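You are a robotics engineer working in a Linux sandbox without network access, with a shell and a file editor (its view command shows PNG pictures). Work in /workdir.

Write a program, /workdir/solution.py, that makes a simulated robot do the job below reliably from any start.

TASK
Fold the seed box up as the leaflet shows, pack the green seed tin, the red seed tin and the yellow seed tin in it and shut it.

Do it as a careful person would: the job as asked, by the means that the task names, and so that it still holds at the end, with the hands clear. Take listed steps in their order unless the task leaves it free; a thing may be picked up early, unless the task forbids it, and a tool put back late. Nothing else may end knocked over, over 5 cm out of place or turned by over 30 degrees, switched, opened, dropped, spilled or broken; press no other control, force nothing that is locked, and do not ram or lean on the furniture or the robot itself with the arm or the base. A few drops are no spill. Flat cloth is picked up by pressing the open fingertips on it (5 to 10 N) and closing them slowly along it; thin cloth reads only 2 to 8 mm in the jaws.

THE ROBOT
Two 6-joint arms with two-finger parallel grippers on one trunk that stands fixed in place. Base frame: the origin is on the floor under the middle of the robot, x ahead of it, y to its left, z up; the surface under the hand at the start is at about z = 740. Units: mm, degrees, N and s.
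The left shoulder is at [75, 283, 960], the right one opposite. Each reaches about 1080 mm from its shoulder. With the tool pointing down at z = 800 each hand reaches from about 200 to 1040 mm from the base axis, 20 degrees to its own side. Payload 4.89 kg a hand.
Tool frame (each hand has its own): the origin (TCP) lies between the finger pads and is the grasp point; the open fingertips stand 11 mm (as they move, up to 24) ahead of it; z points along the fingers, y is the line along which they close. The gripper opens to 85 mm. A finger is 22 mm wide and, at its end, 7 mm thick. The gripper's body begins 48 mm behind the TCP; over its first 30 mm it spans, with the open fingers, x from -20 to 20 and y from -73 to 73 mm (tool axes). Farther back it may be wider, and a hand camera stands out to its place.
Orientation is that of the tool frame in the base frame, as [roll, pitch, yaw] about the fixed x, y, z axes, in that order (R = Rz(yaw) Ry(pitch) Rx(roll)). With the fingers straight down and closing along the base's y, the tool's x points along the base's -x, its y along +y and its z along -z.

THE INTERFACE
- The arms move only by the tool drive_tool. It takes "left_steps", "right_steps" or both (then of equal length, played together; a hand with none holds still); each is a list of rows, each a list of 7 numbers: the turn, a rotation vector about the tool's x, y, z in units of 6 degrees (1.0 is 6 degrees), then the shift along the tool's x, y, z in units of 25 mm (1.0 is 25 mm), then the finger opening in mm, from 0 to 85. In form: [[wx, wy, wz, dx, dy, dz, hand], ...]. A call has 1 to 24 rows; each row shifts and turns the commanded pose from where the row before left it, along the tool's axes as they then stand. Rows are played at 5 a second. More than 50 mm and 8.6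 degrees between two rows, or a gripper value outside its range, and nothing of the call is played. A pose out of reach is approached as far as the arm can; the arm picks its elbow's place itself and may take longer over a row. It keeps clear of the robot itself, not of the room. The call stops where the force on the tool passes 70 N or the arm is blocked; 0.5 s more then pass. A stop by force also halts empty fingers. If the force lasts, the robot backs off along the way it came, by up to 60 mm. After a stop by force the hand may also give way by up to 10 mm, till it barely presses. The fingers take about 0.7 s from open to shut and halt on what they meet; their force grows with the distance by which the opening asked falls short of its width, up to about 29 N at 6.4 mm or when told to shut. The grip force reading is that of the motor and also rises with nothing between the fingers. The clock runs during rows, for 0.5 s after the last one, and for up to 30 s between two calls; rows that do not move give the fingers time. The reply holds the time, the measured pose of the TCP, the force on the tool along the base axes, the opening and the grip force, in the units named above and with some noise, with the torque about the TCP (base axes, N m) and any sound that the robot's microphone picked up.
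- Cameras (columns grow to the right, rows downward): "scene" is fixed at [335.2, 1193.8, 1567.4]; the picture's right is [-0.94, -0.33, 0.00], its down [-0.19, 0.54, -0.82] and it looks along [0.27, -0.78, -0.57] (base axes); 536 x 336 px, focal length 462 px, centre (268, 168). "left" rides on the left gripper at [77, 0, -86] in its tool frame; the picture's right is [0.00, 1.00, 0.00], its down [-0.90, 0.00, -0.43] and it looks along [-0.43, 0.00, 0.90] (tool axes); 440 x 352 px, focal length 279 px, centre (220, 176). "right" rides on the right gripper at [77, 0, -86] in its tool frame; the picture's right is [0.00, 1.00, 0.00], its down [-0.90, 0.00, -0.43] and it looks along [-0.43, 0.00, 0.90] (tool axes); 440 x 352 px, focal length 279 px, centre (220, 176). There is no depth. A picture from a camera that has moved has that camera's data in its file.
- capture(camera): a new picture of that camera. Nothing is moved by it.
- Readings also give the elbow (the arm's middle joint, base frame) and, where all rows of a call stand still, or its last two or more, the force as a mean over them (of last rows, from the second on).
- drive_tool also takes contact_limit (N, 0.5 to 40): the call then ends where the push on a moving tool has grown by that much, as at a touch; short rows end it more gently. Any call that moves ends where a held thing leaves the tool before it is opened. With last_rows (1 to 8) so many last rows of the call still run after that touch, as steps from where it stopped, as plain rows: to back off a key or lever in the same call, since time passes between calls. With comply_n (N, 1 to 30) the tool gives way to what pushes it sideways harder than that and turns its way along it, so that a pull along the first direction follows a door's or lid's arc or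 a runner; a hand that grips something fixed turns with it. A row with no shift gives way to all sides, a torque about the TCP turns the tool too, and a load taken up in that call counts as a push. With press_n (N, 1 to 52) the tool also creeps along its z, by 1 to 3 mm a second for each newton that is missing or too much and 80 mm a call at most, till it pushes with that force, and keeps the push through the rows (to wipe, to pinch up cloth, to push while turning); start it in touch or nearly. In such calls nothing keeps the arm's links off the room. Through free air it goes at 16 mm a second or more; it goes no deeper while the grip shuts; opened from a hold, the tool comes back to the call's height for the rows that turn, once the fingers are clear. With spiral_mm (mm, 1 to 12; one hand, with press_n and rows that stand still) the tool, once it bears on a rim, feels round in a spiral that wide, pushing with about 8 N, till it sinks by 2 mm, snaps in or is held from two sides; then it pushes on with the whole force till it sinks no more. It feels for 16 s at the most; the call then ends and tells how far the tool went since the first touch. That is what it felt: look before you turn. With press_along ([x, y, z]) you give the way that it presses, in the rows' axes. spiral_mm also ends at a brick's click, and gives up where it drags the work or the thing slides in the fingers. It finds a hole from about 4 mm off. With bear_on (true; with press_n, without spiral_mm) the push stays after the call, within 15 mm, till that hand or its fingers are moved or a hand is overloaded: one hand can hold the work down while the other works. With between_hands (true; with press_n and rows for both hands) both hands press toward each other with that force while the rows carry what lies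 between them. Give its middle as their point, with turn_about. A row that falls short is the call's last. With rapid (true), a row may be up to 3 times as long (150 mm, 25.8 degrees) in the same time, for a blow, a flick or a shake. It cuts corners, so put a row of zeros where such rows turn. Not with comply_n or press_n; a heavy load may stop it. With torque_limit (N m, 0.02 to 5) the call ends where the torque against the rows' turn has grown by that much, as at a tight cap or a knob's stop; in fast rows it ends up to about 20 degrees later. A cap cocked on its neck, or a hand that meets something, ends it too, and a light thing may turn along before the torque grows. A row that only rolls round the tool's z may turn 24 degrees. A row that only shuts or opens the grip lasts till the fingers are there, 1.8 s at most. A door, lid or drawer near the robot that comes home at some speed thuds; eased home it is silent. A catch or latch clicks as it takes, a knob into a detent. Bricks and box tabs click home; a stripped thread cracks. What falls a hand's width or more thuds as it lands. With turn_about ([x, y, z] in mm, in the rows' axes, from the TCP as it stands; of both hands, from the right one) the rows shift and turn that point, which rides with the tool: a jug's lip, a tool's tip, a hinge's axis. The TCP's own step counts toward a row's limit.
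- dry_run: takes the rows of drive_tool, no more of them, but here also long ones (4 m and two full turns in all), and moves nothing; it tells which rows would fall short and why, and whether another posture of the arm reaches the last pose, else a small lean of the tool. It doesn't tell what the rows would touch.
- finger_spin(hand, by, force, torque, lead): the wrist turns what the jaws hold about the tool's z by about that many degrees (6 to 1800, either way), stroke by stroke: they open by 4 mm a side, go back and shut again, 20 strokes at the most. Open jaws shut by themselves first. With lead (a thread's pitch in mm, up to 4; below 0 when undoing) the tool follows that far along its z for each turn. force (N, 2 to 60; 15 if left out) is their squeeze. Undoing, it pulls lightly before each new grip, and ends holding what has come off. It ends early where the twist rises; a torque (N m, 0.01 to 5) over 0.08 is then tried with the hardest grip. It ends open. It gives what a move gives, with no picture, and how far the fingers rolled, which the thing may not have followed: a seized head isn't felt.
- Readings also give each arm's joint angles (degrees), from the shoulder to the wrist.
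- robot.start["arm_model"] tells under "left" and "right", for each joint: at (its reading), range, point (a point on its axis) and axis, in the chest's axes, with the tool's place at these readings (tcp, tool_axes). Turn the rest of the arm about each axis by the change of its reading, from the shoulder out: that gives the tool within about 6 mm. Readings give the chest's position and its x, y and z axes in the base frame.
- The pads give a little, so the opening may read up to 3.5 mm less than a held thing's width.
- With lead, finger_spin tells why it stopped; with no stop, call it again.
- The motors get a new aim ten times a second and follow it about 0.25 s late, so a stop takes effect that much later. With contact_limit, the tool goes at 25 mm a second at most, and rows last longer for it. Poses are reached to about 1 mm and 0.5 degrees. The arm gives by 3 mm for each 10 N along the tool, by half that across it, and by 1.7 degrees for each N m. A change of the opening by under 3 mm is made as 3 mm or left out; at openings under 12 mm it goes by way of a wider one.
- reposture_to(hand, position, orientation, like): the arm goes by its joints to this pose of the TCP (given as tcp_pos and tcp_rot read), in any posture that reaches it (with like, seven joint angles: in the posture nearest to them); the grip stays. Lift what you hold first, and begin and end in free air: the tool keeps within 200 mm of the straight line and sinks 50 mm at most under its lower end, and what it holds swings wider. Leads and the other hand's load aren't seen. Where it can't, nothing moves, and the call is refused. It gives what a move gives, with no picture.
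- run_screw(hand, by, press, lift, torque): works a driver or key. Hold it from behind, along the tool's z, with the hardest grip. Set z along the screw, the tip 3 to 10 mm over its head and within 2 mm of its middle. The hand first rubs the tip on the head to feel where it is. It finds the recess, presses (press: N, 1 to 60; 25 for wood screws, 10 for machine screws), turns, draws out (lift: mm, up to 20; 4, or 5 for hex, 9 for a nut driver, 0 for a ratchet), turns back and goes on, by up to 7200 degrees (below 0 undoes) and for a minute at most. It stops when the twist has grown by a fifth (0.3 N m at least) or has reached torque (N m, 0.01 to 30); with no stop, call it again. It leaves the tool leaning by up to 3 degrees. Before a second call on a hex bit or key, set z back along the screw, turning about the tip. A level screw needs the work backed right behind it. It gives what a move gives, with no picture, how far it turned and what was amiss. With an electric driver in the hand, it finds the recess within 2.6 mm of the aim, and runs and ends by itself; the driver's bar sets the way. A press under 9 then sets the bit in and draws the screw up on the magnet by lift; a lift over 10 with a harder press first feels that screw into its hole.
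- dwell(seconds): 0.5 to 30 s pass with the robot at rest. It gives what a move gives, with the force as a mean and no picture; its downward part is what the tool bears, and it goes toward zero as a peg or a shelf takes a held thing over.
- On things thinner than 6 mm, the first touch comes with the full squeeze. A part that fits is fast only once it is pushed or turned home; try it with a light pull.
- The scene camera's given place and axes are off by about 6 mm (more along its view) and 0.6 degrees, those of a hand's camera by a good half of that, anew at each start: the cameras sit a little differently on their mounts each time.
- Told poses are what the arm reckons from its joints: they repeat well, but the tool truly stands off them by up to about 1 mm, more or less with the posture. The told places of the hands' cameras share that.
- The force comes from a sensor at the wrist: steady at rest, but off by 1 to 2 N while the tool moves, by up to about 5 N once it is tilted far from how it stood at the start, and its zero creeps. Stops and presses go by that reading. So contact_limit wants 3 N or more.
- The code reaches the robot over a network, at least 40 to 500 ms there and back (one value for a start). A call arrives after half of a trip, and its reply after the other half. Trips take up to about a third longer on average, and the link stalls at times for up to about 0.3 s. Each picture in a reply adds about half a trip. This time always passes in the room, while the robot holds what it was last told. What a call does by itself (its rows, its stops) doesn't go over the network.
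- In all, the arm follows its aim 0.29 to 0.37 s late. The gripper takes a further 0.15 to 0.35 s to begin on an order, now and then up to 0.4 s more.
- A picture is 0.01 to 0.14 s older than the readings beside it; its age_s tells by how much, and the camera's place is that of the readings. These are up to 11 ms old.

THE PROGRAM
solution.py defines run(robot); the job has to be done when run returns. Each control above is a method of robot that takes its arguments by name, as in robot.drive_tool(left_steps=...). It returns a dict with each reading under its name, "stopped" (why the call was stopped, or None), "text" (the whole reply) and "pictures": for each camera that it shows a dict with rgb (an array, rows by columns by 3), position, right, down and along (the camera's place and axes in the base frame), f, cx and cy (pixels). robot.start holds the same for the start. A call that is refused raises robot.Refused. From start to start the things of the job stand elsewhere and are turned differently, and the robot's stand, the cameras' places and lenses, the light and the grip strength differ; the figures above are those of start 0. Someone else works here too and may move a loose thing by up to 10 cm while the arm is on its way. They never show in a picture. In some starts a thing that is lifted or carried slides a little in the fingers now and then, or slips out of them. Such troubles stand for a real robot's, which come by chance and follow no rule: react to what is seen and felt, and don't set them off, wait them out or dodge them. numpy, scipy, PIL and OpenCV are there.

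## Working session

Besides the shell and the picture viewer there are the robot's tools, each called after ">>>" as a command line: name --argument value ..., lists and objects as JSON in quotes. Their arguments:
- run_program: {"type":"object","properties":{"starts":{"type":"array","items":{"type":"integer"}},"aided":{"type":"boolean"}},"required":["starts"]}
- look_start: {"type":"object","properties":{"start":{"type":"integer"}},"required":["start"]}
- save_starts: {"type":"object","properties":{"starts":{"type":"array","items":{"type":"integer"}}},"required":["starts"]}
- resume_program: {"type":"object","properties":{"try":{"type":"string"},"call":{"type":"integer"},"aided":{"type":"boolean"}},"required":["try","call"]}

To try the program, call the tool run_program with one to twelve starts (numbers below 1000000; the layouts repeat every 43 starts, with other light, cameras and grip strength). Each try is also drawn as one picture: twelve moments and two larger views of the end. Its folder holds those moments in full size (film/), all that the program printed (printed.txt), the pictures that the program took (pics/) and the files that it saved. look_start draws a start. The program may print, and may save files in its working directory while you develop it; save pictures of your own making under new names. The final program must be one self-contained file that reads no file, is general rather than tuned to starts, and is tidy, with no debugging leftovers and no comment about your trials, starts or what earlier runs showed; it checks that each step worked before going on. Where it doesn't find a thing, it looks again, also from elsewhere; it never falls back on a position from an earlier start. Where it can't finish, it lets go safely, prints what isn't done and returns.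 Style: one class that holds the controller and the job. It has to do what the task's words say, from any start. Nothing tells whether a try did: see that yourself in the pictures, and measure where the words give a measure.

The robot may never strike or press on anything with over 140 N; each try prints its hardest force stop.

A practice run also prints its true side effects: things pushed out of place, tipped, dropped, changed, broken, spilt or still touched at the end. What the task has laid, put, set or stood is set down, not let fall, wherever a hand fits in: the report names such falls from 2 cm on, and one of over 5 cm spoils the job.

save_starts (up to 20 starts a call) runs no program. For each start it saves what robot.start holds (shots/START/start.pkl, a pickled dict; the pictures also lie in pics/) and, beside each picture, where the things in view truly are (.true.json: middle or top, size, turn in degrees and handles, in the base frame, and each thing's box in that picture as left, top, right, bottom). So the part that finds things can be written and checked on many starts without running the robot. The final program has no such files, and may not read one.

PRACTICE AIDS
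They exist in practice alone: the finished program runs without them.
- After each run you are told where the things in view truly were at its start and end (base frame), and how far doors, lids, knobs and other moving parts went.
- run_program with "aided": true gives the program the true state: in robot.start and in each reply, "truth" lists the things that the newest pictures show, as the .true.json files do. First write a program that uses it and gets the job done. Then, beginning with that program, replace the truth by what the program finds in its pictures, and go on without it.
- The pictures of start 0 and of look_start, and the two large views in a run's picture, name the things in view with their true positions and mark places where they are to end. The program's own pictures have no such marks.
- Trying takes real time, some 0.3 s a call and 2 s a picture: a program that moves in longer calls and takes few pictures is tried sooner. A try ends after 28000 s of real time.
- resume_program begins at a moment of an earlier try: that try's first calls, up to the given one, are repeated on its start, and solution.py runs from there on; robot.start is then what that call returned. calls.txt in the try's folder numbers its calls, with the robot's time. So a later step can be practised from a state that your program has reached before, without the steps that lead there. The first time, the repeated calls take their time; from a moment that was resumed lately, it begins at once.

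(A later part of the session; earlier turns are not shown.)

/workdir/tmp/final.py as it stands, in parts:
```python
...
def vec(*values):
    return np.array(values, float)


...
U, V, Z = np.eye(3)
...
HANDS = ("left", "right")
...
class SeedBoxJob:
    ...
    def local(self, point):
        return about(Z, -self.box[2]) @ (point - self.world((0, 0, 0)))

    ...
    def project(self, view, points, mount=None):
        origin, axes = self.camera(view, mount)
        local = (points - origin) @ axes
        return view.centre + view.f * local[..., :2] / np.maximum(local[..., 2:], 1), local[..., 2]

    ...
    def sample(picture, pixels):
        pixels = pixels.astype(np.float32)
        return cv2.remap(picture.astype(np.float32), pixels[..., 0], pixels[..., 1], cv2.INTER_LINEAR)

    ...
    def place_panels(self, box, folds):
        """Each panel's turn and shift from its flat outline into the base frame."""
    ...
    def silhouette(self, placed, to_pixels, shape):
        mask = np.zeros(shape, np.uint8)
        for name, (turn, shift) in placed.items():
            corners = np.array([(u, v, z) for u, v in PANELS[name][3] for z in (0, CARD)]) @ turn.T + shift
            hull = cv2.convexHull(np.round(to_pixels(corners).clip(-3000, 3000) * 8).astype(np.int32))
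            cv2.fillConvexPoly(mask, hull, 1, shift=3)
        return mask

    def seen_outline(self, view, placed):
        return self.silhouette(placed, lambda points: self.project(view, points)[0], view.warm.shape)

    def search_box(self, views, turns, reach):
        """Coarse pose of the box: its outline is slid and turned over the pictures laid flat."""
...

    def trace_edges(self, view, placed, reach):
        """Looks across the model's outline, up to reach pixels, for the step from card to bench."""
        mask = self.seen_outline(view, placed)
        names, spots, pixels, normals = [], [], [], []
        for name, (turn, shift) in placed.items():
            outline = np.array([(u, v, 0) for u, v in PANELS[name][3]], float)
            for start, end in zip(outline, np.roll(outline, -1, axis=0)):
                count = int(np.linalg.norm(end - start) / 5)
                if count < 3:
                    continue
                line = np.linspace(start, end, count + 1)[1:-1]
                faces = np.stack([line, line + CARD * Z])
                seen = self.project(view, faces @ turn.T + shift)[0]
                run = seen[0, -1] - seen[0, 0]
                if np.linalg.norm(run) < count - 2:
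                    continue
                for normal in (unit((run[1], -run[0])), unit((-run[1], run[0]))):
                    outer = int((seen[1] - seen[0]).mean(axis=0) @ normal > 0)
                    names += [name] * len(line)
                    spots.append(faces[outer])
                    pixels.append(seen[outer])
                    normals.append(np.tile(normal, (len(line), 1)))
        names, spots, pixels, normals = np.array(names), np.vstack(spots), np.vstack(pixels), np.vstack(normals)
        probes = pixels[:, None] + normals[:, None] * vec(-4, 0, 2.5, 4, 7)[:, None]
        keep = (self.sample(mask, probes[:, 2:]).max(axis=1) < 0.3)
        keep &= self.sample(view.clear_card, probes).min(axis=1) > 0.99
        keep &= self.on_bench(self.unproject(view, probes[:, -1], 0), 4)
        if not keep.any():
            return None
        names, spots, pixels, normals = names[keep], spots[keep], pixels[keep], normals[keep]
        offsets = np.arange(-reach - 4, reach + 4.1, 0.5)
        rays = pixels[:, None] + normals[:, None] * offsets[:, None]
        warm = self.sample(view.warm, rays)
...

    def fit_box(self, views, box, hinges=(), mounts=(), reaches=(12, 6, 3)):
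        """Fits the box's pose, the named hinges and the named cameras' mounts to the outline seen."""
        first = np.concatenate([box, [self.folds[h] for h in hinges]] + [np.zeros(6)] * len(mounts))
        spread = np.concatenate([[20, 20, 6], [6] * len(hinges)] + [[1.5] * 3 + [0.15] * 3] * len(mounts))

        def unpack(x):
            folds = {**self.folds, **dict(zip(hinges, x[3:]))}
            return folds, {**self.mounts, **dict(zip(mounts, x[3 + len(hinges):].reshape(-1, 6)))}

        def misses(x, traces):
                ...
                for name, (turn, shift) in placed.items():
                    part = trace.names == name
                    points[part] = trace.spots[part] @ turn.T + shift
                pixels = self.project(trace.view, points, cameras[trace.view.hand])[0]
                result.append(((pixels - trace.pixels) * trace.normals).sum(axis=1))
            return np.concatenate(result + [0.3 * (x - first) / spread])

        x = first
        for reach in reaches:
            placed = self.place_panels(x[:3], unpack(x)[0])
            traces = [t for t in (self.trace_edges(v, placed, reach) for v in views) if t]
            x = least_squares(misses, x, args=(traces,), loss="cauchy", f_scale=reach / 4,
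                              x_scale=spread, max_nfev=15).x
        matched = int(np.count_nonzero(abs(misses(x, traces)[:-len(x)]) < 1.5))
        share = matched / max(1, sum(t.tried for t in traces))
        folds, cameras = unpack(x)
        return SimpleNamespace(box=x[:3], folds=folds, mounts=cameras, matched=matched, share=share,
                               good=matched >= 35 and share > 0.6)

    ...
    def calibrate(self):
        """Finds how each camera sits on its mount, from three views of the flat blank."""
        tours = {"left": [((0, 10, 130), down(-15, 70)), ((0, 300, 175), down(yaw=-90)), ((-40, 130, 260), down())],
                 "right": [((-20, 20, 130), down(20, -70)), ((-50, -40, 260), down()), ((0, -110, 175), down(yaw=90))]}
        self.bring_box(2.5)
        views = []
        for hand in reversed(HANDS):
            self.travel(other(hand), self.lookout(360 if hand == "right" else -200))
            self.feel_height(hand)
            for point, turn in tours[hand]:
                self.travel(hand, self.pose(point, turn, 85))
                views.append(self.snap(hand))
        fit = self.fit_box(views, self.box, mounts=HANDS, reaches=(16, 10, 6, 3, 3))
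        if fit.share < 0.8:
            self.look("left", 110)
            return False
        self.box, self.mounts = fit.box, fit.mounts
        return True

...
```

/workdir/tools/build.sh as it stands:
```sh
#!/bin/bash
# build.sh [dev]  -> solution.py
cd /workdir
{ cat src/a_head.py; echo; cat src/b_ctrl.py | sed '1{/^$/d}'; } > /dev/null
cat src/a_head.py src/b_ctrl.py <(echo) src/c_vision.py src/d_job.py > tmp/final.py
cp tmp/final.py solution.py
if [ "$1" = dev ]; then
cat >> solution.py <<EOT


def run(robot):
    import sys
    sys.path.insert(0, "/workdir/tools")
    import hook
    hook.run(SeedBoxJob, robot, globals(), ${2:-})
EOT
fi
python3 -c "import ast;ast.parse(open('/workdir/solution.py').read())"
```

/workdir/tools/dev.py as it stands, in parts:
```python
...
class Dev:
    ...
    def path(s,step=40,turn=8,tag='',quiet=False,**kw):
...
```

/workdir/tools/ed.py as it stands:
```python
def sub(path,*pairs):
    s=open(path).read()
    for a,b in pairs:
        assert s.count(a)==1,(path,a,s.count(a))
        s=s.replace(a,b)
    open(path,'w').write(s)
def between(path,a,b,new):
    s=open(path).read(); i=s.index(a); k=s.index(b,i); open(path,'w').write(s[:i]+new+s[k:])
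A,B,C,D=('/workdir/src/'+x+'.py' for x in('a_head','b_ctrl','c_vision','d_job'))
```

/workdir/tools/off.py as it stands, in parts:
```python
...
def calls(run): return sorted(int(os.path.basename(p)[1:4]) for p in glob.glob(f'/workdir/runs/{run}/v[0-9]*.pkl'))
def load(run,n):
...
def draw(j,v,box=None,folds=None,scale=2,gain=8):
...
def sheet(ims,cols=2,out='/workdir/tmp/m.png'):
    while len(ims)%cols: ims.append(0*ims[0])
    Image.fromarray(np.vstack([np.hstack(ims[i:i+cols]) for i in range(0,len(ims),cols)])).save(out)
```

View /workdir/tmp/m.png

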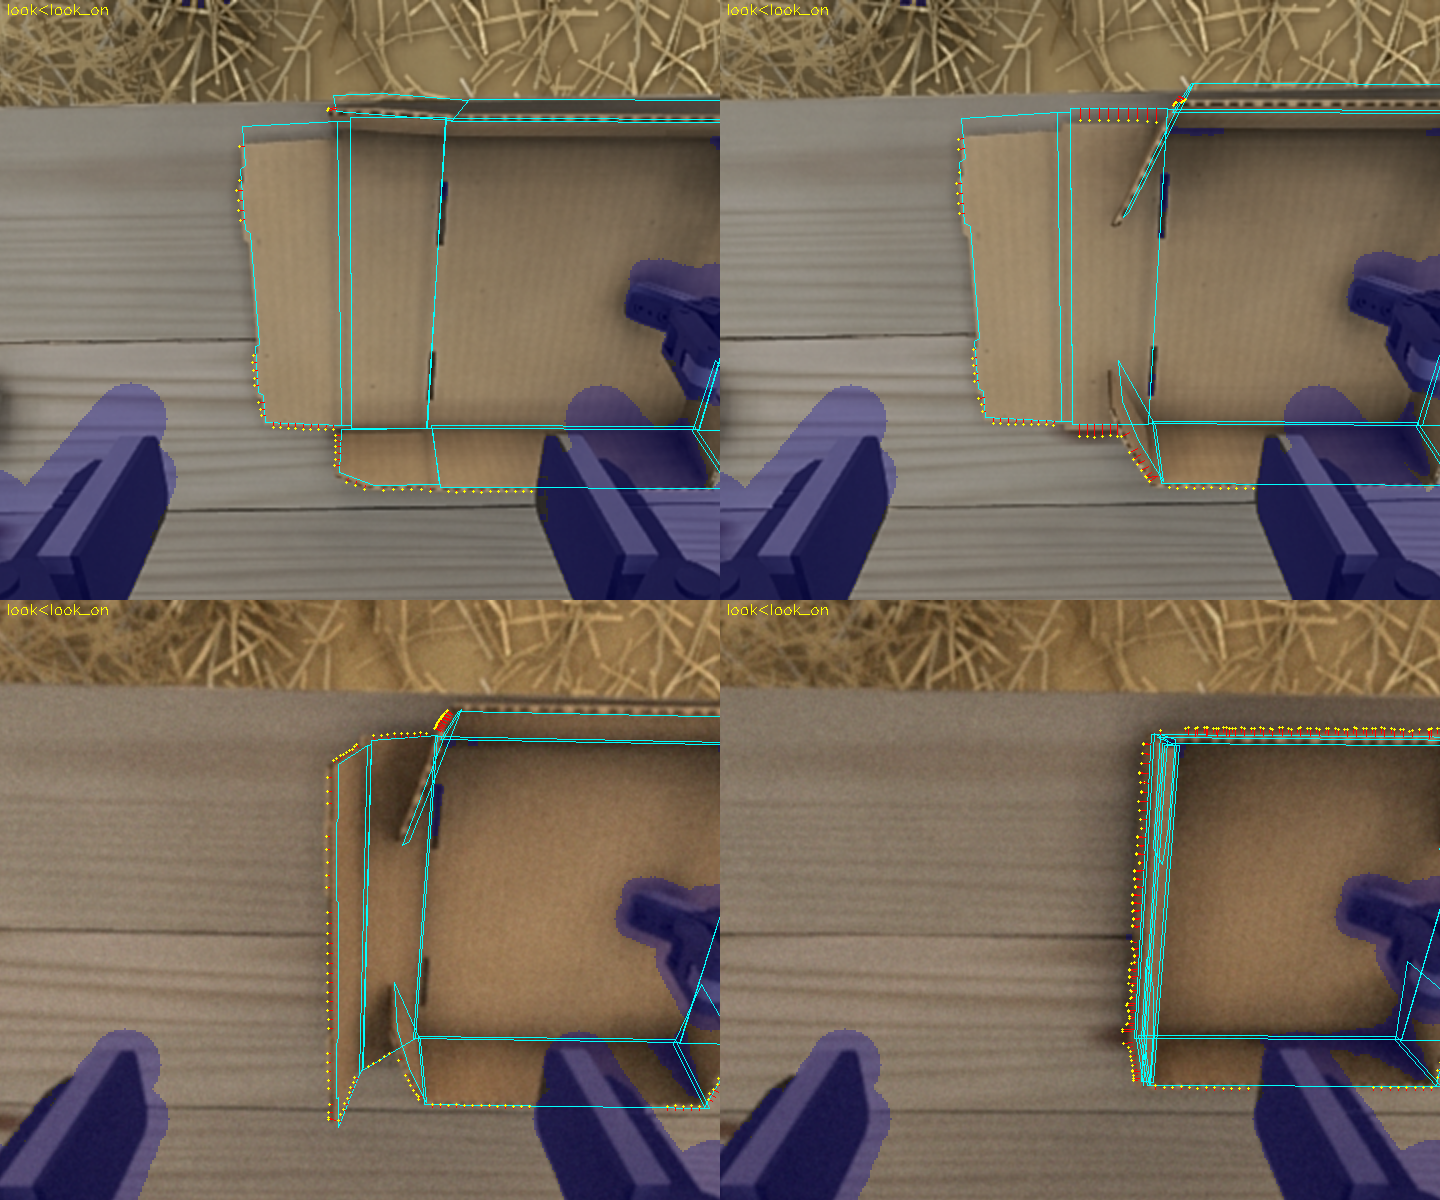

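```bash
cd /workdir; grep -n "calibrate CAP\|feel_height\|BOX" runs/031_start17/log.txt | cut -c1-150 | sed -n '1,22p'; cat > tmp/c6.py <<'EOF'
import sys; sys.path.insert(0,'/workdir/tools')
from off import *
run='031_start17'
ns=[n for n in calls(run) if pickle.load(open(f'/workdir/runs/{run}/v{n:03d}.pkl','rb'))['where'].startswith('calibrate')]
L=[load(run,n) for n in ns]; j=L[-1][0]; V=[v for _,v in L]
fit=j.fit_box(V,j.box,mounts=('left','right'),reaches=(16,10,6,3,3)); print(fit.box,fit.mounts,[v.tb for v in V])
j.mounts=fit.mounts
sheet([cv2.resize(draw(j,v,fit.box,scale=2,gain=4),None,fx=.6,fy=.6,interpolation=cv2.INTER_AREA) for v in V],3)
EOF
python3 tmp/c6.py
```

```text
2:1 2 survey |l6 (540,250,1100) w85.2 |r6 (540,-250,1100) w85.2  BOX(595.8,141.0,-11.0)
19:9 18 press<drag_box press=12 |l13 (-69.7,160,1.6) w0.0 e(0.9,-0.8,6.1) F(1.3,-4.7,11.6)  BOX(566.8,240.5,-14.0)
23:11 20 press<drag_box press=12 |l4 (-38.3,92.6,1.7) w0.0 e(0.4,-0.7,6.2) F(0.7,-5.4,13.1)  BOX(562.9,261.4,-14.6)
35:19 36 turn_box<bring_box |l17 (-9.4,-194,0.4) w0.0  BOX(609.8,258.6,-2.2)
48:28 54 press<drag_box press=12 |l7 (-65.2,32.8,1.4) w0.0 e(2.6,0.7,5.5) F(5.3,-0.4,11.3)  BOX(568.8,258.5,-3.5)
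52:30 56 press<drag_box press=12 |l2 (-30.6,35.5,1.7) w0.0 e(2.2,0.0,6.3) F(4.9,-2.1,11.4)  BOX(564.3,259.5,-3.5)
62:36 67 travel<feel_height |r11 (-1.2,0.6,29.9) w0.0 
63:37 68 land<feel_height conta=6 |r3 (0.4,-0.6,8.6) w0.0 
73:47 90 travel<feel_height |l13 (0.6,-0.3,30.3) w0.0 
74:48 92 land<feel_height conta=6 |l3 (0.2,0.4,7.6) w0.0 
88:60 120 turn_box<bring_box |l7 (-82.8,-186,-0.6) w0.0  BOX(576.3,260.2,-0.5)
101:69 137 press<drag_box press=12 |l3 (-11.8,46.1,1.5) w0.0 e(3.6,-0.6,6.1) F(4.1,-0.6,10.2)  BOX(567.4,263.6,-0.7)
105:71 139 press<drag_box press=12 |l2 (-7.5,43.4,1.5) w0.0 e(3.9,-0.5,5.4) F(5.1,-2.1,12.4)  BOX(564.5,264.4,-0.8)
125:83 161 press<catch_edge press=20 |l8 (-155,20.7,0.4) w0.0 e(4.0,0.3,-0.3) F(-19.2,3.5,3.5) |r F(6.7,-1.9,44.1)  BOX(568.2,262.2,-1.8)
140:93 182 press<catch_edge press=20 |l8 (154,22.2,2.9) w0.0 e(-5.0,2.0,2.2) F(19.6,0.5,-0.1) |r F(-1.2,-4.0,45.4) RS=2 BOX(565.5,262.3,-1.3)
190:124 262 look<look_on CAP right  BOX(565.7,263.3,-1.1)
[565.12 256.54  -3.26] {'left': array([-2.32,  3.44,  2.38, -0.01,  0.66, -0.31]), 'right': array([-0.74, 10.72,  3.14,  1.  , -0.46, -0.07])} [array([564.01, 259.69,  -3.56]), array([564.07, 259.73,  -3.55]), array([564.02, 259.77,  -3.57]), array([564.03, 259.71,  -3.56]), array([564.02, 259.78,  -3.56]), array([564.04, 259.7 ,  -3.53])]
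```

View /workdir/tmp/m.png

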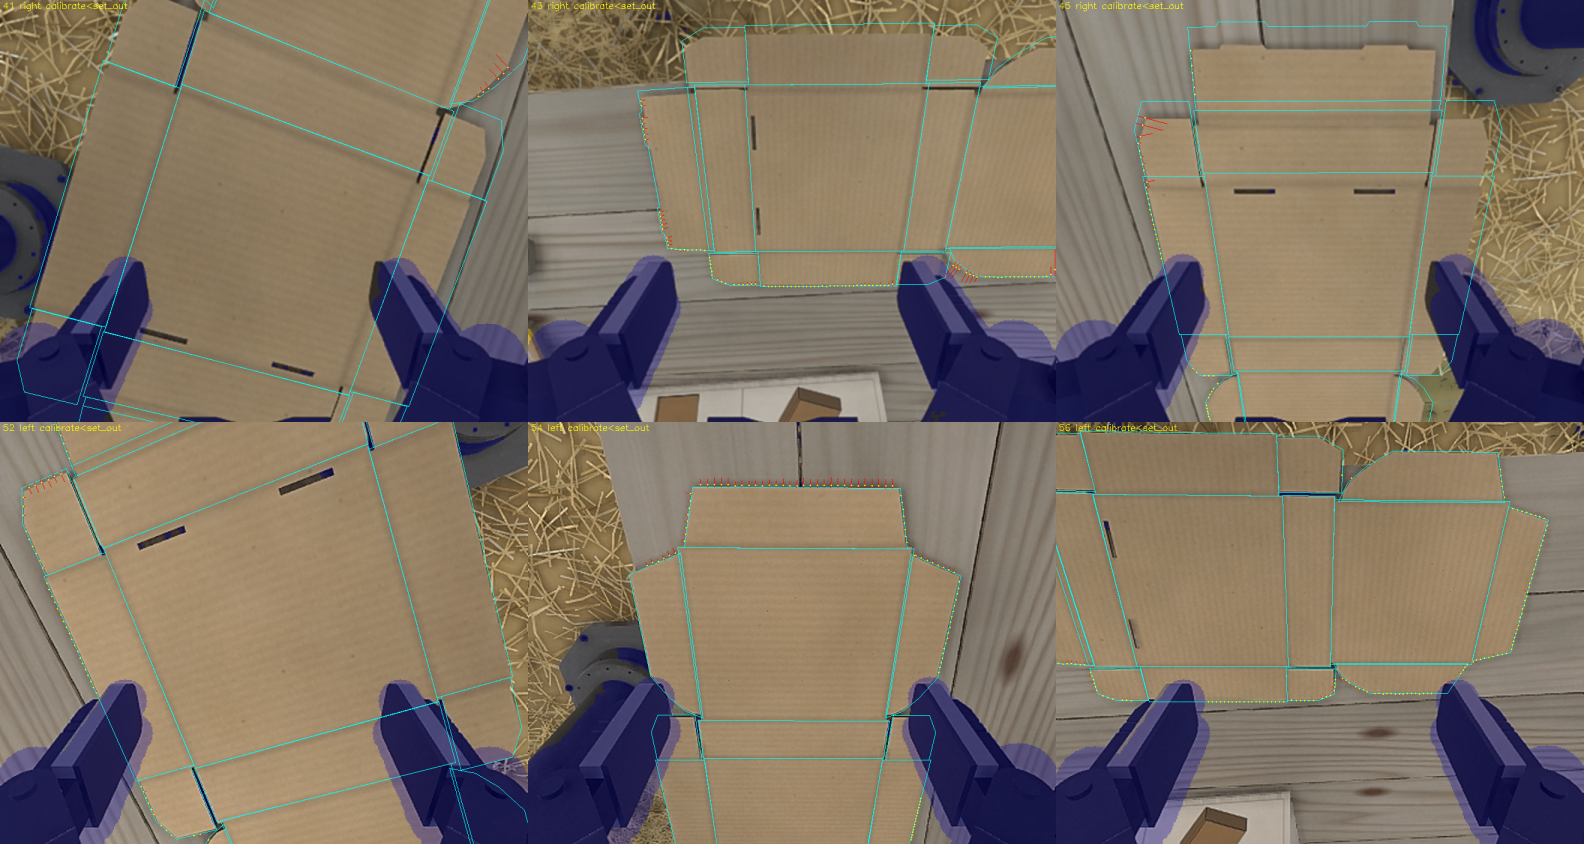

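```bash
cd /workdir; awk '/^## .* seat_tabs/,0' runs/031_start10/log.txt | cut -c1-190 | sed 's/<fold_[a-z_]*//' | awk '/fit \(/{if(prev==$2)next; prev=$2} {print}' | grep -v "travel<look\|travel<pin\|land<\|release<\|CAP left $\|CAP right $" | sed 's/ w0.0//' | head -150
```

```text
## 177 seat_tabs real 570s
178 371 travel<seat_tabs |l F(2.0,-4.8,34.6) |r6 (0.4,-87.7,69.9) LS=89
180 374 press<bear_down press=28 |l F(3.2,-4.2,33.2) |r6 (-0.4,-88.2,52.4) e(-0.3,-0.7,-6.6) F(0.9,0.7,28.1) >> None ['heard: click, click'] IW=98 WT=81
   == seat_tabs() -> True
## 181 fold_lid_flaps real 580s
## 181 fold_wing_near real 580s
186 390 press<bear_down press=45 |r6 (-1.5,183,2.2) e(-1.4,-1.9,-4.2) F(-2.8,4.8,41.7) 
      fit (617,231,0.2) m107 s0.97 err(0.5,1.5,0.0)
189 394 travel<catch_edge |l8 (-153,235,11.2) |r F(-1.3,6.1,44.5) 
190 396 catch_edge<swing |l2 (-151,236,0.3) |r F(-0.9,6.1,44.6) 
191 398 press<catch_edge press=20 |l8 (-141,236,0.1) e(2.7,0.9,-0.5) F(-18.9,6.6,1.7) |r F(5.5,1.6,44.0)  BOX(615.8,226.8,-1.3)
192 401 press<swing press=20 |l13 (-132,236,26.6) e(-5.2,0.7,0.7) F(-16.8,3.8,5.7) |r F(6.2,2.0,43.8) LLW=38
193 404 swing |l12 (-72.6,236,14.1) F(0.6,-0.9,4.8) |r F(4.8,1.1,44.8) LLW=155
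194 405 swing |l1 (-72.4,236,13.5) e(-0.1,2.0,1.8) F(-0.3,2.5,5.2) |r F(5.7,1.7,44.2) LLW=157
195 406 swing |l1 (-72.7,236,12.7) e(-0.3,2.3,1.6) F(0.7,2.1,5.5) |r F(5.5,1.5,44.2) 
196 409 press<bear_down press=15 |l8 (-73.1,235,5.3) e(-0.5,1.5,-3.9) F(3.9,1.8,13.7) |r F(5.4,2.0,44.2) LLW=172
198 412 back_off |l5 (-127,235,34.0) |r F(5.7,2.0,44.2) LLW=96
      fit (616,228,-1.2) m163 s0.98 err(0.1,1.3,0.2)
   == fold_wing('near',) -> True
## 200 fold_wing_far real 635s
201 418 travel<catch_edge |l10 (153,234,11.9) |r F(4.6,0.9,44.5) 
202 419 catch_edge<swing |l2 (151,235,0.2) |r F(4.5,0.7,44.7) 
203 422 press<catch_edge press=20 |l8 (141,237,2.7) e(-2.0,1.4,2.1) F(19.7,3.2,0.5) |r F(-4.2,-1.4,46.5) RLW=3 BOX(613.8,226.7,-0.8)
204 425 press<swing press=20 |l13 (130,237,29.6) e(2.8,1.4,3.7) F(14.5,0.6,5.3) |r F(-4.0,-1.3,46.3) RLW=43
205 428 swing |l12 (72.3,236,16.2) e(-0.2,0.9,3.2) F(1.3,0.8,4.7) |r F(-3.7,-1.0,45.8) RLW=152
206 429 swing |l1 (71.7,236,12.0) e(-0.9,1.4,2.3) F(-0.6,0.9,4.9) |r F(-3.8,-1.0,45.6) RLW=160
207 430 swing |l1 (73.0,235,12.6) e(-0.3,0.9,1.9) F(-0.4,2.2,3.9) |r F(-3.6,-1.0,45.5) RLW=158
208 434 press<bear_down press=15 |l16 (71.3,235,5.6) e(-1.7,1.2,-3.1) F(1.1,2.1,13.5) |r F(-3.6,-0.8,45.3) RLW=172
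210 437 back_off |l5 (127,235,32.8) |r F(-4.4,-1.3,45.8) RLW=99
      likeliest 2 [105]
      fit (614,228,-0.7) m160 s0.90 err(-0.3,1.4,0.0)
   == fold_wing('far',) -> True
## 212 fold_flap real 677s
213 445 travel<catch_edge |l15 (0.4,379,10.2) |r F(-4.1,-1.0,45.8) 
214 446 catch_edge<swing |l2 (-0.6,377,-0.9) |r F(-3.8,-1.3,46.1) 
215 448 press<catch_edge press=20 |l8 (-0.3,368,-0.1) F(-0.2,18.6,-0.1) |r F(-4.3,-2.4,46.2) 
216 452 press<swing press=20 |l13 (-0.2,357,28.9) e(-0.2,3.5,3.2) F(-2.7,14.1,7.3) |r F(-3.7,-2.1,45.5) LF=44
217 454 swing |l7 (-0.3,325,34.3) F(0.8,3.9,0.6) |r F(-3.9,-2.6,46.5) LF=94
218 455 swing |l1 (0.1,324,33.9) F(-1.8,4.6,1.1) |r F(-4.2,-2.3,46.0) 
219 456 swing |l1 (0.0,324,33.4) F(0.6,3.8,1.1) |r F(-3.9,-2.2,46.0) 
220 457 back_off |l5 (-0.1,370,14.0) |r F(-4.0,-2.3,46.1) LF=50
      fit (614,226,-0.6) m194 s0.99 err(0.5,-0.9,0.2)
      fit (614,227,-0.6) m194 s0.99 err(0.3,0.1,0.2) flap=49
   == fold_flap() -> True
## 222 fold_back_wall real 726s
## 222 lift_lid real 726s
227 473 press<bear_down press=30 |r6 (29.5,29.4,2.9) e(-0.4,-0.8,-3.5) F(-1.8,5.7,31.0) 
      fit (614,228,-0.9) m224 s0.95 err(-0.6,-0.1,-0.1)
229 477 travel<lift_lid |l16 (-90.1,235,11.7) w40.0 |r F(-2.1,4.9,30.6) 
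230 478 lift_lid |l3 (-91.9,235,11.6) w3.2 |r F(-1.7,5.0,30.9) LLW=90
231 482 lift_lid |l15 (-91.6,81.4,145) w3.2 |r F(-2.0,4.3,30.9) BW=87 L=4
232 486 lift_lid |r F(-1.8,2.7,31.0) 
233 488 lift_lid |l7 (-92.2,190,105) w3.2 |r F(-2.8,0.4,31.0) BW=39 BOX(614.2,227.2,-0.8)
234 490 lift_lid |l3 (-91.5,191,105) w40.0 |r F(-1.9,2.3,30.9) BW=34 L=-0
235 491 lift_lid |l2 (-92.0,188,186) w40.0 |r F(-1.3,2.1,30.4) 
      fit (614,231,-0.8) m155 s0.79 err(0.1,3.9,-0.0)
      fit (614,224,-1.1) m184 s0.97 err(-0.4,-2.7,-0.3) back wall=32
   == lift_lid() -> True
238 498 travel |l7 (-0.3,370,270) |r F(-1.8,1.6,30.7) 
## 238 pack real 801s
      fit (612,222,-0.8) m185 s0.87 err(-2.0,-4.4,-0.0)
## 241 pack_next real 808s
      tin green (604,-268) 28 (85.5,56.2) whole err(-0.0,-1.7) 0
244 508 take_tin<pack_next |r2 (-1.8,-489,36.8) w78.1 
245 510 take_tin<pack_next conta=6 |r4 (-1.9,-490,12.0) w78.1 
246 512 take_tin<pack_next |r3 (-2.0,-490,5.5) w54.1 
247 516 carry_tin<pack_next |r16 (-0.4,47.4,71.0) w54.1 
248 520 set_down<carry_tin conta=6 |r14 (0.1,48.0,14.7) w54.1 e(0.1,0.0,9.7) >> "stopped in row 14 (right hand): the for ['stopped in row 14 (right hand): the force on the tool changed by as
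249 522 carry_tin<pack_next |r3 (-0.0,48.0,16.8) w63.4 
250 523 carry_tin<pack_next |r2 (-0.5,47.5,84.9) w63.4 
      tin green (615,270) -0 (87.1,57.4) whole err(0.8,-0.6) 1
      fit (612,223,-0.8) m179 s0.86 err(-1.8,-4.2,-0.1)
      tin green (615,270) -0 (87.1,57.4) whole err(0.8,-0.6) 1
   == pack_next() -> False
## 252 pack_next real 835s
      tin red (945,-108) -2 (92.9,58.0) part err(0.2,-2.0) 1
255 531 travel<slide_tin |r3 (318,-333,39.6) 
257 535 press<bear_down press=8 |r6 (333,-327,25.9) e(-0.5,0.3,5.1) F(-4.0,0.3,8.9) 
258 539 press<slide_tin press=8 |r16 (175,-339,25.7) e(0.9,-0.1,4.1) F(0.8,0.9,9.3) 
      tin red (790,-117) -3 (88.0,57.0) whole err(0.1,-1.7) 0
   == pack_next() -> False
## 261 pack_next real 859s
      tin red (790,-117) -2 (85.4,56.8) whole err(-0.2,-2.5) 1
264 546 take_tin<pack_next |r2 (183,-337,36.5) w78.1 
265 548 take_tin<pack_next conta=6 |r4 (182,-337,11.6) w78.1 
266 550 take_tin<pack_next |r3 (182,-337,5.3) w54.1 
267 555 carry_tin<pack_next |r19 (39.7,-26.0,70.5) w54.1 e(1.8,0.8,0.5) 
268 558 set_down<carry_tin conta=6 |r13 (39.8,-26.0,8.3) w54.1 e(1.8,0.8,2.8) 
269 560 carry_tin<pack_next |r3 (39.7,-26.0,10.3) w62.7 e(1.8,0.8,2.8) 
270 561 carry_tin<pack_next |r2 (39.8,-26.0,83.0) w62.7 e(1.9,0.8,0.8) 
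      tin green (615,270) -0 (88.0,57.5) whole err(1.2,-0.8) 1
      tin red (655,194) 89 (89.9,58.3) whole err(2.6,-1.8) -0
      fit (612,223,-0.7) m181 s0.89 err(-1.8,-4.4,0.0)
      tin green (615,270) -0 (88.0,57.5) whole err(1.2,-0.8) 1
      tin red (655,194) 89 (89.9,58.3) whole err(2.6,-1.8) -0
   == pack_next() -> False
## 272 pack_next real 892s
      tin yellow (934,-255) -54 (87.2,58.9) whole err(-1.8,-3.9) 2
275 571 travel<slide_tin |r3 (306,-478,39.8) 
277 575 press<bear_down press=8 |r6 (323,-474,25.9) e(0.2,-0.0,1.9) F(0.5,1.7,8.3) 
278 579 press<slide_tin press=8 |r15 (173,-482,25.8) e(0.2,0.2,4.3) F(1.2,1.6,7.7) 
      tin yellow (789,-259) -55 (85.7,57.2) whole err(-0.1,-1.7) 1
   == pack_next() -> False
## 281 pack_next real 918s
      tin yellow (790,-256) -55 (84.5,55.5) whole err(0.6,1.0) 1
284 588 take_tin<pack_next |r2 (183,-477,36.6) w78.4 
285 590 take_tin<pack_next conta=6 |r4 (183,-476,11.7) w78.4 
286 592 take_tin<pack_next |r3 (183,-476,5.1) w54.1 
287 596 carry_tin<pack_next |r16 (-37.8,-27.5,69.5) w54.1 
288 599 set_down<carry_tin conta=6 |r13 (-37.6,-27.2,8.1) w54.1 e(0.5,-0.2,1.6) F(-1.2,-0.3,4.0) 
289 602 carry_tin<pack_next |r3 (-37.6,-27.2,10.2) w62.7 e(0.5,-0.2,1.7) 
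290 603 carry_tin<pack_next |r2 (-37.6,-27.4,82.8) w62.7 
      tin green (615,270) 0 (87.9,57.3) whole err(1.4,-0.6) 1
      tin red (654,194) 90 (89.6,58.2) whole err(2.3,-1.6) 1
      tin yellow (576,195) 90 (86.9,55.5) whole err(1.1,-1.2) 1
      fit (612,223,-0.8) m187 s0.91 err(-1.9,-4.1,-0.1)
      tin yellow (576,195) 90 (86.9,55.5) whole err(1.1,-1.2) 1
      tin green (615,270) 0 (87.9,57.3) whole err(1.4,-0.6) 1
      tin red (654,194) 90 (89.6,58.2) whole err(2.3,-1.6) 1
   == pack_next() -> True
## 292 shut real 951s
## 292 shut_lid real 951s
293 609 travel<lower_lid |r8 (1.3,-82.6,79.5) 
295 613 press<bear_down press=20 |r6 (-1.3,-86.7,50.7) e(-1.3,-4.0,-9.0) F(-2.1,-5.5,16.1) 
296 615 travel<lower_lid |l4 (-0.2,370,190)  BOX(613.9,234.3,-0.7)
297 617 lower_lid<shut_lid |l7 (0.9,217,39.6) e(0.8,-1.5,0.7) BW=42 BOX(614.0,233.0,-0.7)
298 622 lower_lid<shut_lid |l19 (0.3,55.6,116) F(2.3,4.0,0.5) BW=91 L=35 BOX(614.4,230.9,-0.9) tilt2
299 624 lower_lid<shut_lid |l6 (0.7,78.2,84.0) w79.7 F(3.1,1.7,2.3)  BOX(614.4,232.1,-0.9)
300 626 lower_lid<shut_lid |l5 (1.0,65.2,71.1) w80.6 e(1.0,1.8,2.1) F(1.5,7.8,2.6) |r F(-3.2,-6.4,-0.5) L=56 LBE=101 RBE=101 BOX(614.4,229.5,-0.9)
302 629 lower_lid<shut_lid |r4 (-0.5,-135,87.5) e(-0.2,18.7,-10.1) >> 'stopped in row 4 (left hand): the held  ['stopped in row 4 (left hand): the held thing left the tool; the commande
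303 630 lower_lid<shut_lid |r1 (-0.2,-156,96.2) 
304 632 lower_lid<shut_lid |l4 (0.9,57.6,58.8) w79.4 e(0.9,-0.7,1.6) L=70 BOX(615.4,223.2,-0.4)
305 635 tuck_flap<shut_lid |r10 (-0.3,-92.2,89.5) LF=64
306 637 tuck_flap<shut_lid |l F(1.2,8.5,0.7) |r6 (-0.1,-76.3,83.6) e(-0.1,-2.0,0.4) F(-2.3,-8.3,0.7) BW=86 L=75 LBE=93 LF=104 RBE=93
307 638 tuck_flap<shut_lid |l8 (1.0,60.0,56.8) w79.7 e(1.0,3.5,7.0) F(1.0,4.4,-0.3) |r8 (-0.0,-79.8,75.2) e(-0.0,-0.7,15.3) F(-2.6,-4.4,1.0) >> 'stopped in row 4 (left hand): the held  
308 640 tuck_flap<shut_lid |l6 (0.4,58.7,52.2) w81.3 e(0.4,1.6,2.1) F(0.7,7.8,4.0) |r6 (0.2,-80.0,60.2) F(-3.6,-6.3,0.9) L=82 LF=106
309 643 tuck_flap<shut_lid |l6 (0.8,57.8,47.9) w81.6 e(0.7,1.4,3.8) F(-0.1,5.8,10.1) |r6 (-0.2,-84.0,58.7) F(-2.5,-4.1,-3.3) L=84 LF=92
310 644 tuck_flap<shut_lid |r2 (0.1,-119,76.4) >> 'stopped in row 2 (left hand): the held  ['stopped in row 2 (left hand): the held thing left the tool; the commanded pose is now the me
311 645 tuck_flap<shut_lid |r1 (0.4,-120,76.4) 
312 647 tuck_flap<shut_lid |l4 (0.2,55.5,38.2) w80.3 L=91 LF=88
313 649 travel<shut_lid |r4 (0.3,-56.7,88.8) 
314 651 shut_lid<shut conta=12 |r9 (0.2,-56.8,54.8) 
315 653 shut_lid<shut |l6 (-0.2,87.1,129) w85.1 
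316 657 travel<shut_lid |l13 (-1.4,372,267) e(-1.5,1.8,-2.6) 
317 658 travel<shut_lid |r5 (0.2,-170,110) 
      fit (613,215,-0.7) m210 s0.68 err(-2.7,-4.0,0.1)
   == shut_lid() -> True
```

```bash
cd /workdir; cat > tmp/c5.py <<'EOF'
import sys; sys.path.insert(0,'/workdir/tools')
from off import *
ims=[]
print(calls('031_start10'))
for run,n in (('031_start10',292),('031_start10',319)):
    j,v=load(run,n); folds={**j.folds,**{k:x for k,x in v.tf.items() if k in j.folds}}
    print(run,n,v.tb,{k:round(x) for k,x in folds.items() if abs(x)>1})
    a=draw(j,v,v.tb,folds,scale=3,gain=1)[100:780,480:1280]
    w=cv2.resize(np.clip((v.warm+0.1)/0.55*255,0,255).astype(np.uint8),None,fx=3,fy=3,interpolation=cv2.INTER_CUBIC)[100:780,480:1280]
    ims+=[a,np.dstack([w]*3)]
sheet(ims)
EOF
python3 tmp/c5.py
```

```text
[2, 3, 8, 10, 12, 14, 16, 19, 26, 31, 33, 35, 38, 45, 47, 49, 56, 58, 60, 67, 72, 74, 77, 82, 92, 105, 115, 123, 131, 138, 142, 146, 157, 168, 177, 188, 200, 212, 222, 228, 237, 241, 243, 252, 254, 261, 263, 272, 274, 281, 283, 292, 319]
031_start10 292 [614.25 226.88  -0.75] {'front wall': 90, 'wall top': 81, 'inner wall': 98, 'back wall': 32, 'flap': 50, 'near side': 89, 'near wing': 85, 'near front ear': 90, 'near back ear': 97, 'far side': 89, 'far wing': 100, 'far front ear': 90, 'far back ear': 98}
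031_start10 319 [615.25 219.29  -0.77] {'front wall': 90, 'wall top': 81, 'inner wall': 98, 'back wall': 32, 'lid': 93, 'flap': 87, 'near side': 89, 'near wing': 90, 'near front ear': 90, 'near back ear': 96, 'far side': 89, 'far wing': 98, 'far front ear': 90, 'far back ear': 84}
```

View /workdir/tmp/m.png

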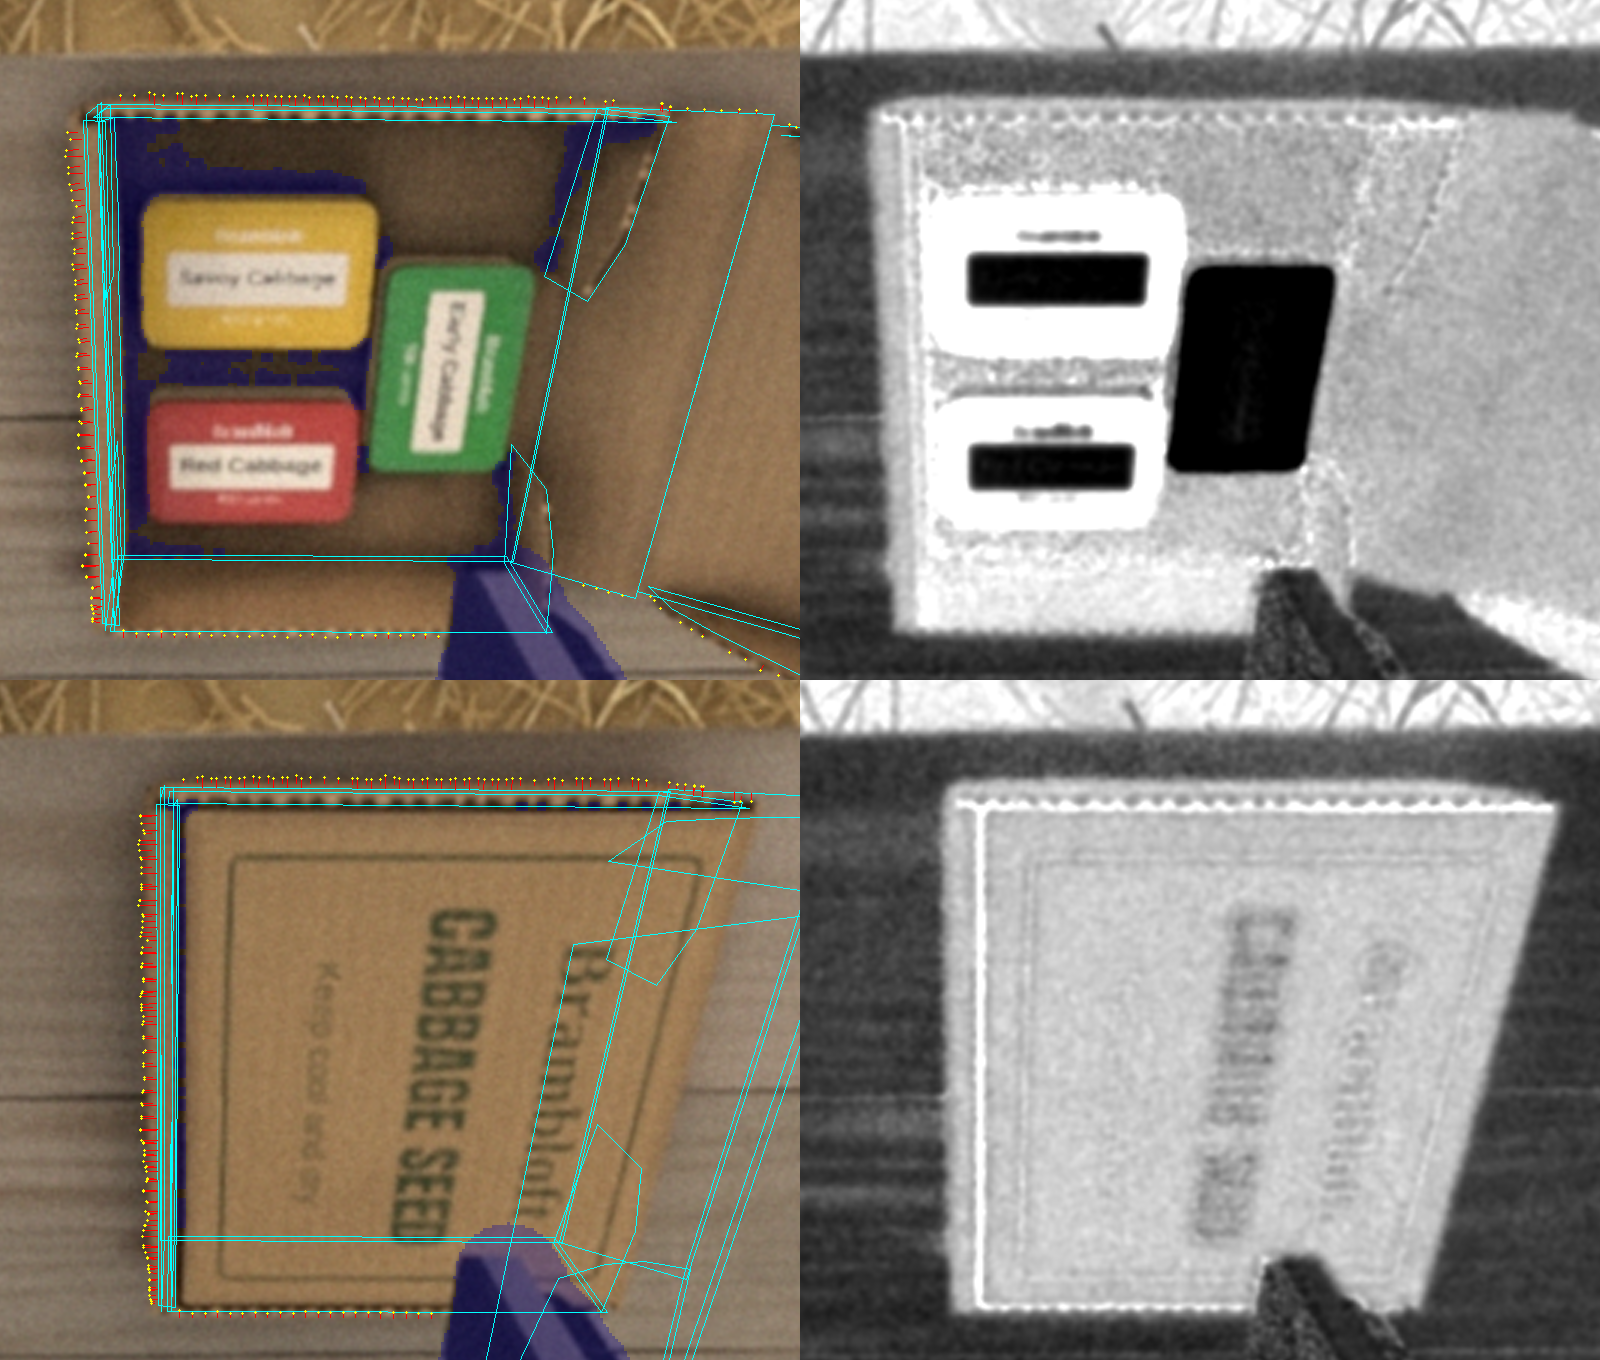

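```bash
cd /workdir; cat > tmp/p2.py <<'EOF'
import sys; sys.path.insert(0,'/workdir/tools')
from ed import *
sub(C,
('''    def seen_outline(self, view, placed):
        return self.silhouette(placed, lambda points: self.project(view, points)[0], view.warm.shape)
''','''    def seen_outline(self, view, placed, zoom=1):
        return self.silhouette(placed, lambda points: zoom * self.project(view, points)[0], zoom * np.array(view.warm.shape))
'''),
('mask = self.seen_outline(view, placed)\n        names','mask = self.seen_outline(view, placed, zoom=4)\n        names'),
('vec(-4, 0, 2.5, 4, 7)','vec(-4, 0, 0.6, 2.5, 4, 7)'),
('keep = (self.sample(mask, probes[:, 2:]).max(axis=1) < 0.3)','keep = self.sample(mask, 4 * probes[:, 2:]).max(axis=1) < 0.5'),
('return cv2.remap(picture.astype(np.float32), pixels','return cv2.remap(picture.astype(np.float32, copy=False), pixels'),
('''    def fit_box(self, views, box, hinges=(), mounts=(), reaches=(12, 6, 3)):
        """Fits the box's pose, the named hinges and the named cameras' mounts to the outline seen."""''',
'''    def fit_box(self, views, box, hinges=(), mounts=(), reaches=(12, 6, 3), traces=None):
        """Fits the box's pose, the named hinges and the named cameras' mounts to the outline seen.

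        The outline is traced anew for each reach; traces that are given serve for the first."""'''),
('''        for reach in reaches:
            placed = self.place_panels(x[:3], unpack(x)[0])
            traces = [t for t in (self.trace_edges(v, placed, reach) for v in views) if t]
''','''        for index, reach in enumerate(reaches):
            folds, cameras = unpack(x)
            if index or not traces:
                placed = self.place_panels(x[:3], folds)
                traces = [t for t in (self.trace_edges(v, placed, reach, cameras[v.hand]) for v in views) if t]
'''),
('matched=matched, share=share,','traces=traces, matched=matched, share=share,'),
('def trace_edges(self, view, placed, reach):','def trace_edges(self, view, placed, reach, mount=None):'),
('def seen_outline(self, view, placed, zoom=1):','def seen_outline(self, view, placed, mount=None, zoom=1):'),
('''        return self.silhouette(placed, lambda points: zoom * self.project(view, points)[0], zoom * np.array(view.warm.shape))''',
'''        shape = zoom * np.array(view.warm.shape)
        return self.silhouette(placed, lambda points: zoom * self.project(view, points, mount)[0], shape)'''),
('self.seen_outline(view, placed, zoom=4)','self.seen_outline(view, placed, mount, zoom=4)'),
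('seen = self.project(view, faces @ turn.T + shift)[0]','seen = self.project(view, faces @ turn.T + shift, mount)[0]'),
('.clip(-3000, 3000) * 8','.clip(-9000, 9000) * 8'),
)
sub(D,('''        fit = self.fit_box(views, self.box, mounts=HANDS, reaches=(16, 10, 6, 3, 3))
        if fit.share < 0.8:''','''        alone = [self.fit_box([view], self.search_box([view], [0], 24), reaches=(12, 8, 6)) for view in views]
        fit = self.fit_box(views, self.box, mounts=HANDS, reaches=(16, 8, 4, 3), traces=[t for f in alone for t in f.traces])
        if fit.share < 0.85:'''))
EOF
python3 tmp/p2.py; tools/build.sh dev; cat > tools/recal.py <<'EOF'
from off import *
def where(run,n): return pickle.load(open(f'/workdir/runs/{run}/v{n:03d}.pkl','rb'))['where']
def recal(run,verbose=True):
    ns=[n for n in calls(run) if where(run,n).startswith('calibrate')][:6]
    L=[load(run,n) for n in ns]; j=L[-1][0]; V=[v for _,v in L]
    alone=[j.fit_box([v],j.search_box([v],[0],24),reaches=(12,8,6)) for v in V]
    fit=j.fit_box(V,j.box,mounts=('left','right'),reaches=(16,8,4,3),traces=[t for f in alone for t in f.traces])
    if verbose: print(run,'err',fit.box-V[-1].tb if V[-1].tb is not None else '',fit.matched,round(fit.share,2),fit.mounts,[(a.matched,round(a.share,2)) for a in alone])
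    return j,V,fit
EOF
cat > tmp/c6.py <<'EOF'
import sys; sys.path.insert(0,'/workdir/tools')
from recal import *
for run in ('031_start10','031_start11','031_start17','031_start18'): recal(run)
EOF
python3 tmp/c6.py
```

```text
031_start10 err [ 0.64 -0.47  0.27] 459 0.96 {'left': array([-2.39,  3.86, -1.23,  0.46,  0.27, -0.24]), 'right': array([-0.47, -0.41, -1.25,  0.38,  0.86, -0.34])} [(42, 0.98), (91, 1.0), (66, 0.99), (48, 0.96), (86, 0.93), (127, 0.95)]
031_start11 err [-0.11 -0.36 -0.45] 492 1.0 {'left': array([ 3.83,  0.05, -1.23,  0.16, -0.18,  0.32]), 'right': array([-1.93, -1.1 , -0.18, -0.2 , -0.43,  0.73])} [(37, 1.0), (107, 1.0), (75, 1.0), (49, 1.0), (91, 1.0), (131, 0.99)]
031_start17 err [-0.66 -0.91 -0.59] 467 0.96 {'left': array([ 1.41,  1.85,  2.12, -0.19,  0.31,  0.48]), 'right': array([ 6.43,  0.86, -7.71,  0.28, -0.7 ,  0.66])} [(38, 1.0), (88, 0.93), (52, 0.81), (48, 0.94), (92, 1.0), (130, 1.0)]
031_start18 err [ 0.79 -0.21 -0.31] 520 0.98 {'left': array([ 1.61,  2.32, -5.86,  0.68, -0.06, -0.02]), 'right': array([ 0.42,  2.52, -7.41, -0.09, -0.04,  0.11])} [(45, 1.0), (87, 0.89), (39, 0.6), (46, 0.98), (86, 0.9), (121, 0.86)]
```

```bash
cd /workdir; cat > tmp/c7.py <<'EOF'
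import sys; sys.path.insert(0,'/workdir/tools')
from recal import *
for run in ('031_start10','031_start11','031_start17','031_start18'):
    _,V,cal=recal(run,False); print(run, 'cal err',cal.box-V[-1].tb)
    out=[]
    for n in calls(run):
        if n<V[-1].n or not where(run,n).startswith('look<'): continue
        j,v=load(run,n); j.mounts=cal.mounts
        if v.tb is None: continue
        j.folds={**j.folds,**{k:x for k,x in v.tf.items() if k in j.folds}}
        if j.folds['lid']>80: j.folds['back wall']=88
        fit=j.fit_box([v],v.tb,reaches=(6,3))
        e=fit.box-v.tb; cam=j.local(v.origin)
        out.append(f"{n}{v.hand[0]}@{cam[1]:.0f}:({e[0]:.1f},{e[1]:.1f},{e[2]:.1f}){fit.matched}/{fit.share:.2f}")
    print('  '.join(out))
EOF
python3 tmp/c7.py
```

```text
031_start10 cal err [ 0.64 -0.47  0.27]
67l@110:(0.5,-0.5,0.2)112/0.98  77l@110:(1.0,-0.6,0.3)110/1.00  82l@110:(0.3,-0.5,0.2)99/1.00  92l@110:(0.7,-0.8,0.2)123/0.95  105l@111:(0.4,-0.9,0.3)99/1.00  115l@109:(0.1,-1.1,0.1)91/1.00  123l@111:(-0.1,-0.9,0.1)113/0.99  131l@110:(0.4,-0.3,0.2)120/0.97  138r@-130:(-2.4,-1.2,0.3)76/0.96  142r@-131:(-3.1,-2.2,0.6)86/0.97  146r@-131:(-3.0,-2.0,0.5)83/0.92  157r@-129:(-2.8,-1.4,0.4)84/1.00  168r@-130:(-2.9,-2.3,0.4)145/0.99  177r@-130:(-3.6,-2.6,0.4)109/0.94  188l@320:(2.2,1.0,0.3)103/0.96  200l@320:(1.6,0.9,0.3)159/0.98  212l@322:(1.3,0.7,0.4)158/0.97  222l@319:(1.7,0.1,0.4)161/0.99  228l@261:(0.7,-0.4,-0.0)158/0.98  237l@260:(1.2,1.2,-0.0)142/0.83  241r@-61:(-2.9,-3.1,0.1)121/0.96  252r@-61:(-2.6,-2.8,0.1)131/0.96  272r@-60:(-2.8,-3.0,0.2)126/0.93  292r@-60:(-2.8,-2.7,0.1)123/0.97  319r@-90:(-3.3,0.5,0.4)122/0.76
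031_start11 cal err [-0.11 -0.36 -0.45]
72l@109:(0.5,-1.0,-0.3)103/0.99  85l@110:(0.4,-0.9,-0.3)106/0.99  95l@110:(-0.2,-1.1,-0.4)132/0.89  105l@109:(-1.3,-0.6,-0.6)97/0.97  113l@110:(-1.5,-0.8,-0.7)123/0.97  121l@109:(-1.3,-0.5,-0.7)132/0.97  127r@-130:(-0.6,0.1,-0.3)90/0.89  131r@-130:(-0.8,-0.2,-0.3)87/0.91  135r@-131:(-0.8,-0.3,-0.3)84/0.86  146r@-128:(-1.0,-0.2,-0.4)80/0.91  148r@-149:(-0.4,-0.6,-0.4)112/0.97  150r@-189:(-0.7,-1.2,-0.2)137/0.91  162r@-131:(-0.9,-0.6,-0.5)143/0.98  173r@-130:(-1.2,-0.8,-0.6)148/0.99  187r@-130:(-0.8,-0.9,-0.4)157/0.99  194r@-130:(-1.0,-1.0,-0.6)155/0.96  205r@-129:(-1.0,-0.9,-0.4)159/0.96
031_start17 cal err [-0.66 -0.91 -0.59]
63l@109:(-0.8,-1.6,-0.5)94/0.82  75l@110:(-1.0,-1.2,-0.5)104/0.99  80l@109:(-0.7,-1.5,-0.5)98/1.00  90l@110:(-1.1,-1.5,-0.6)108/0.96  100l@110:(-2.4,-1.2,-0.7)91/0.99  102l@129:(-1.9,-1.2,-0.7)112/0.99  110l@110:(-2.0,-1.2,-0.8)104/0.99  118l@108:(-2.0,-1.3,-0.8)113/0.98  124r@-131:(0.2,1.8,-0.7)62/0.95  128r@-129:(-0.7,1.4,-0.6)67/0.85  132r@-130:(-0.7,1.6,-0.5)70/0.88  134r@-149:(0.3,0.4,-0.7)69/0.95  138r@-130:(-0.5,1.8,-0.5)59/0.76  140r@-149:(0.4,0.9,-0.7)61/0.84  142r@-190:(-0.2,2.6,-0.2)75/0.93
031_start18 cal err [ 0.79 -0.21 -0.31]
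86l@109:(2.7,-0.1,0.0)112/0.90  96l@111:(1.0,-0.1,-0.3)116/1.00  101l@110:(0.8,-0.1,-0.3)105/1.00  111l@112:(0.9,-0.6,-0.2)110/0.94  121l@111:(-0.4,-0.4,-0.6)100/1.00  129l@110:(-0.1,-0.3,-0.5)118/0.99  137l@110:(-0.0,-0.0,-0.5)118/0.94  144r@-130:(-0.0,-0.2,-0.2)71/0.95  148r@-131:(-0.5,-0.7,0.0)78/0.89  152r@-131:(-0.4,-0.5,0.1)75/0.89  163r@-130:(-1.0,-1.0,0.0)78/0.95  174r@-129:(0.0,0.1,-0.6)73/0.94  176r@-151:(0.0,-0.3,-0.3)92/0.97  178r@-191:(-0.3,0.4,-0.4)91/0.94
```

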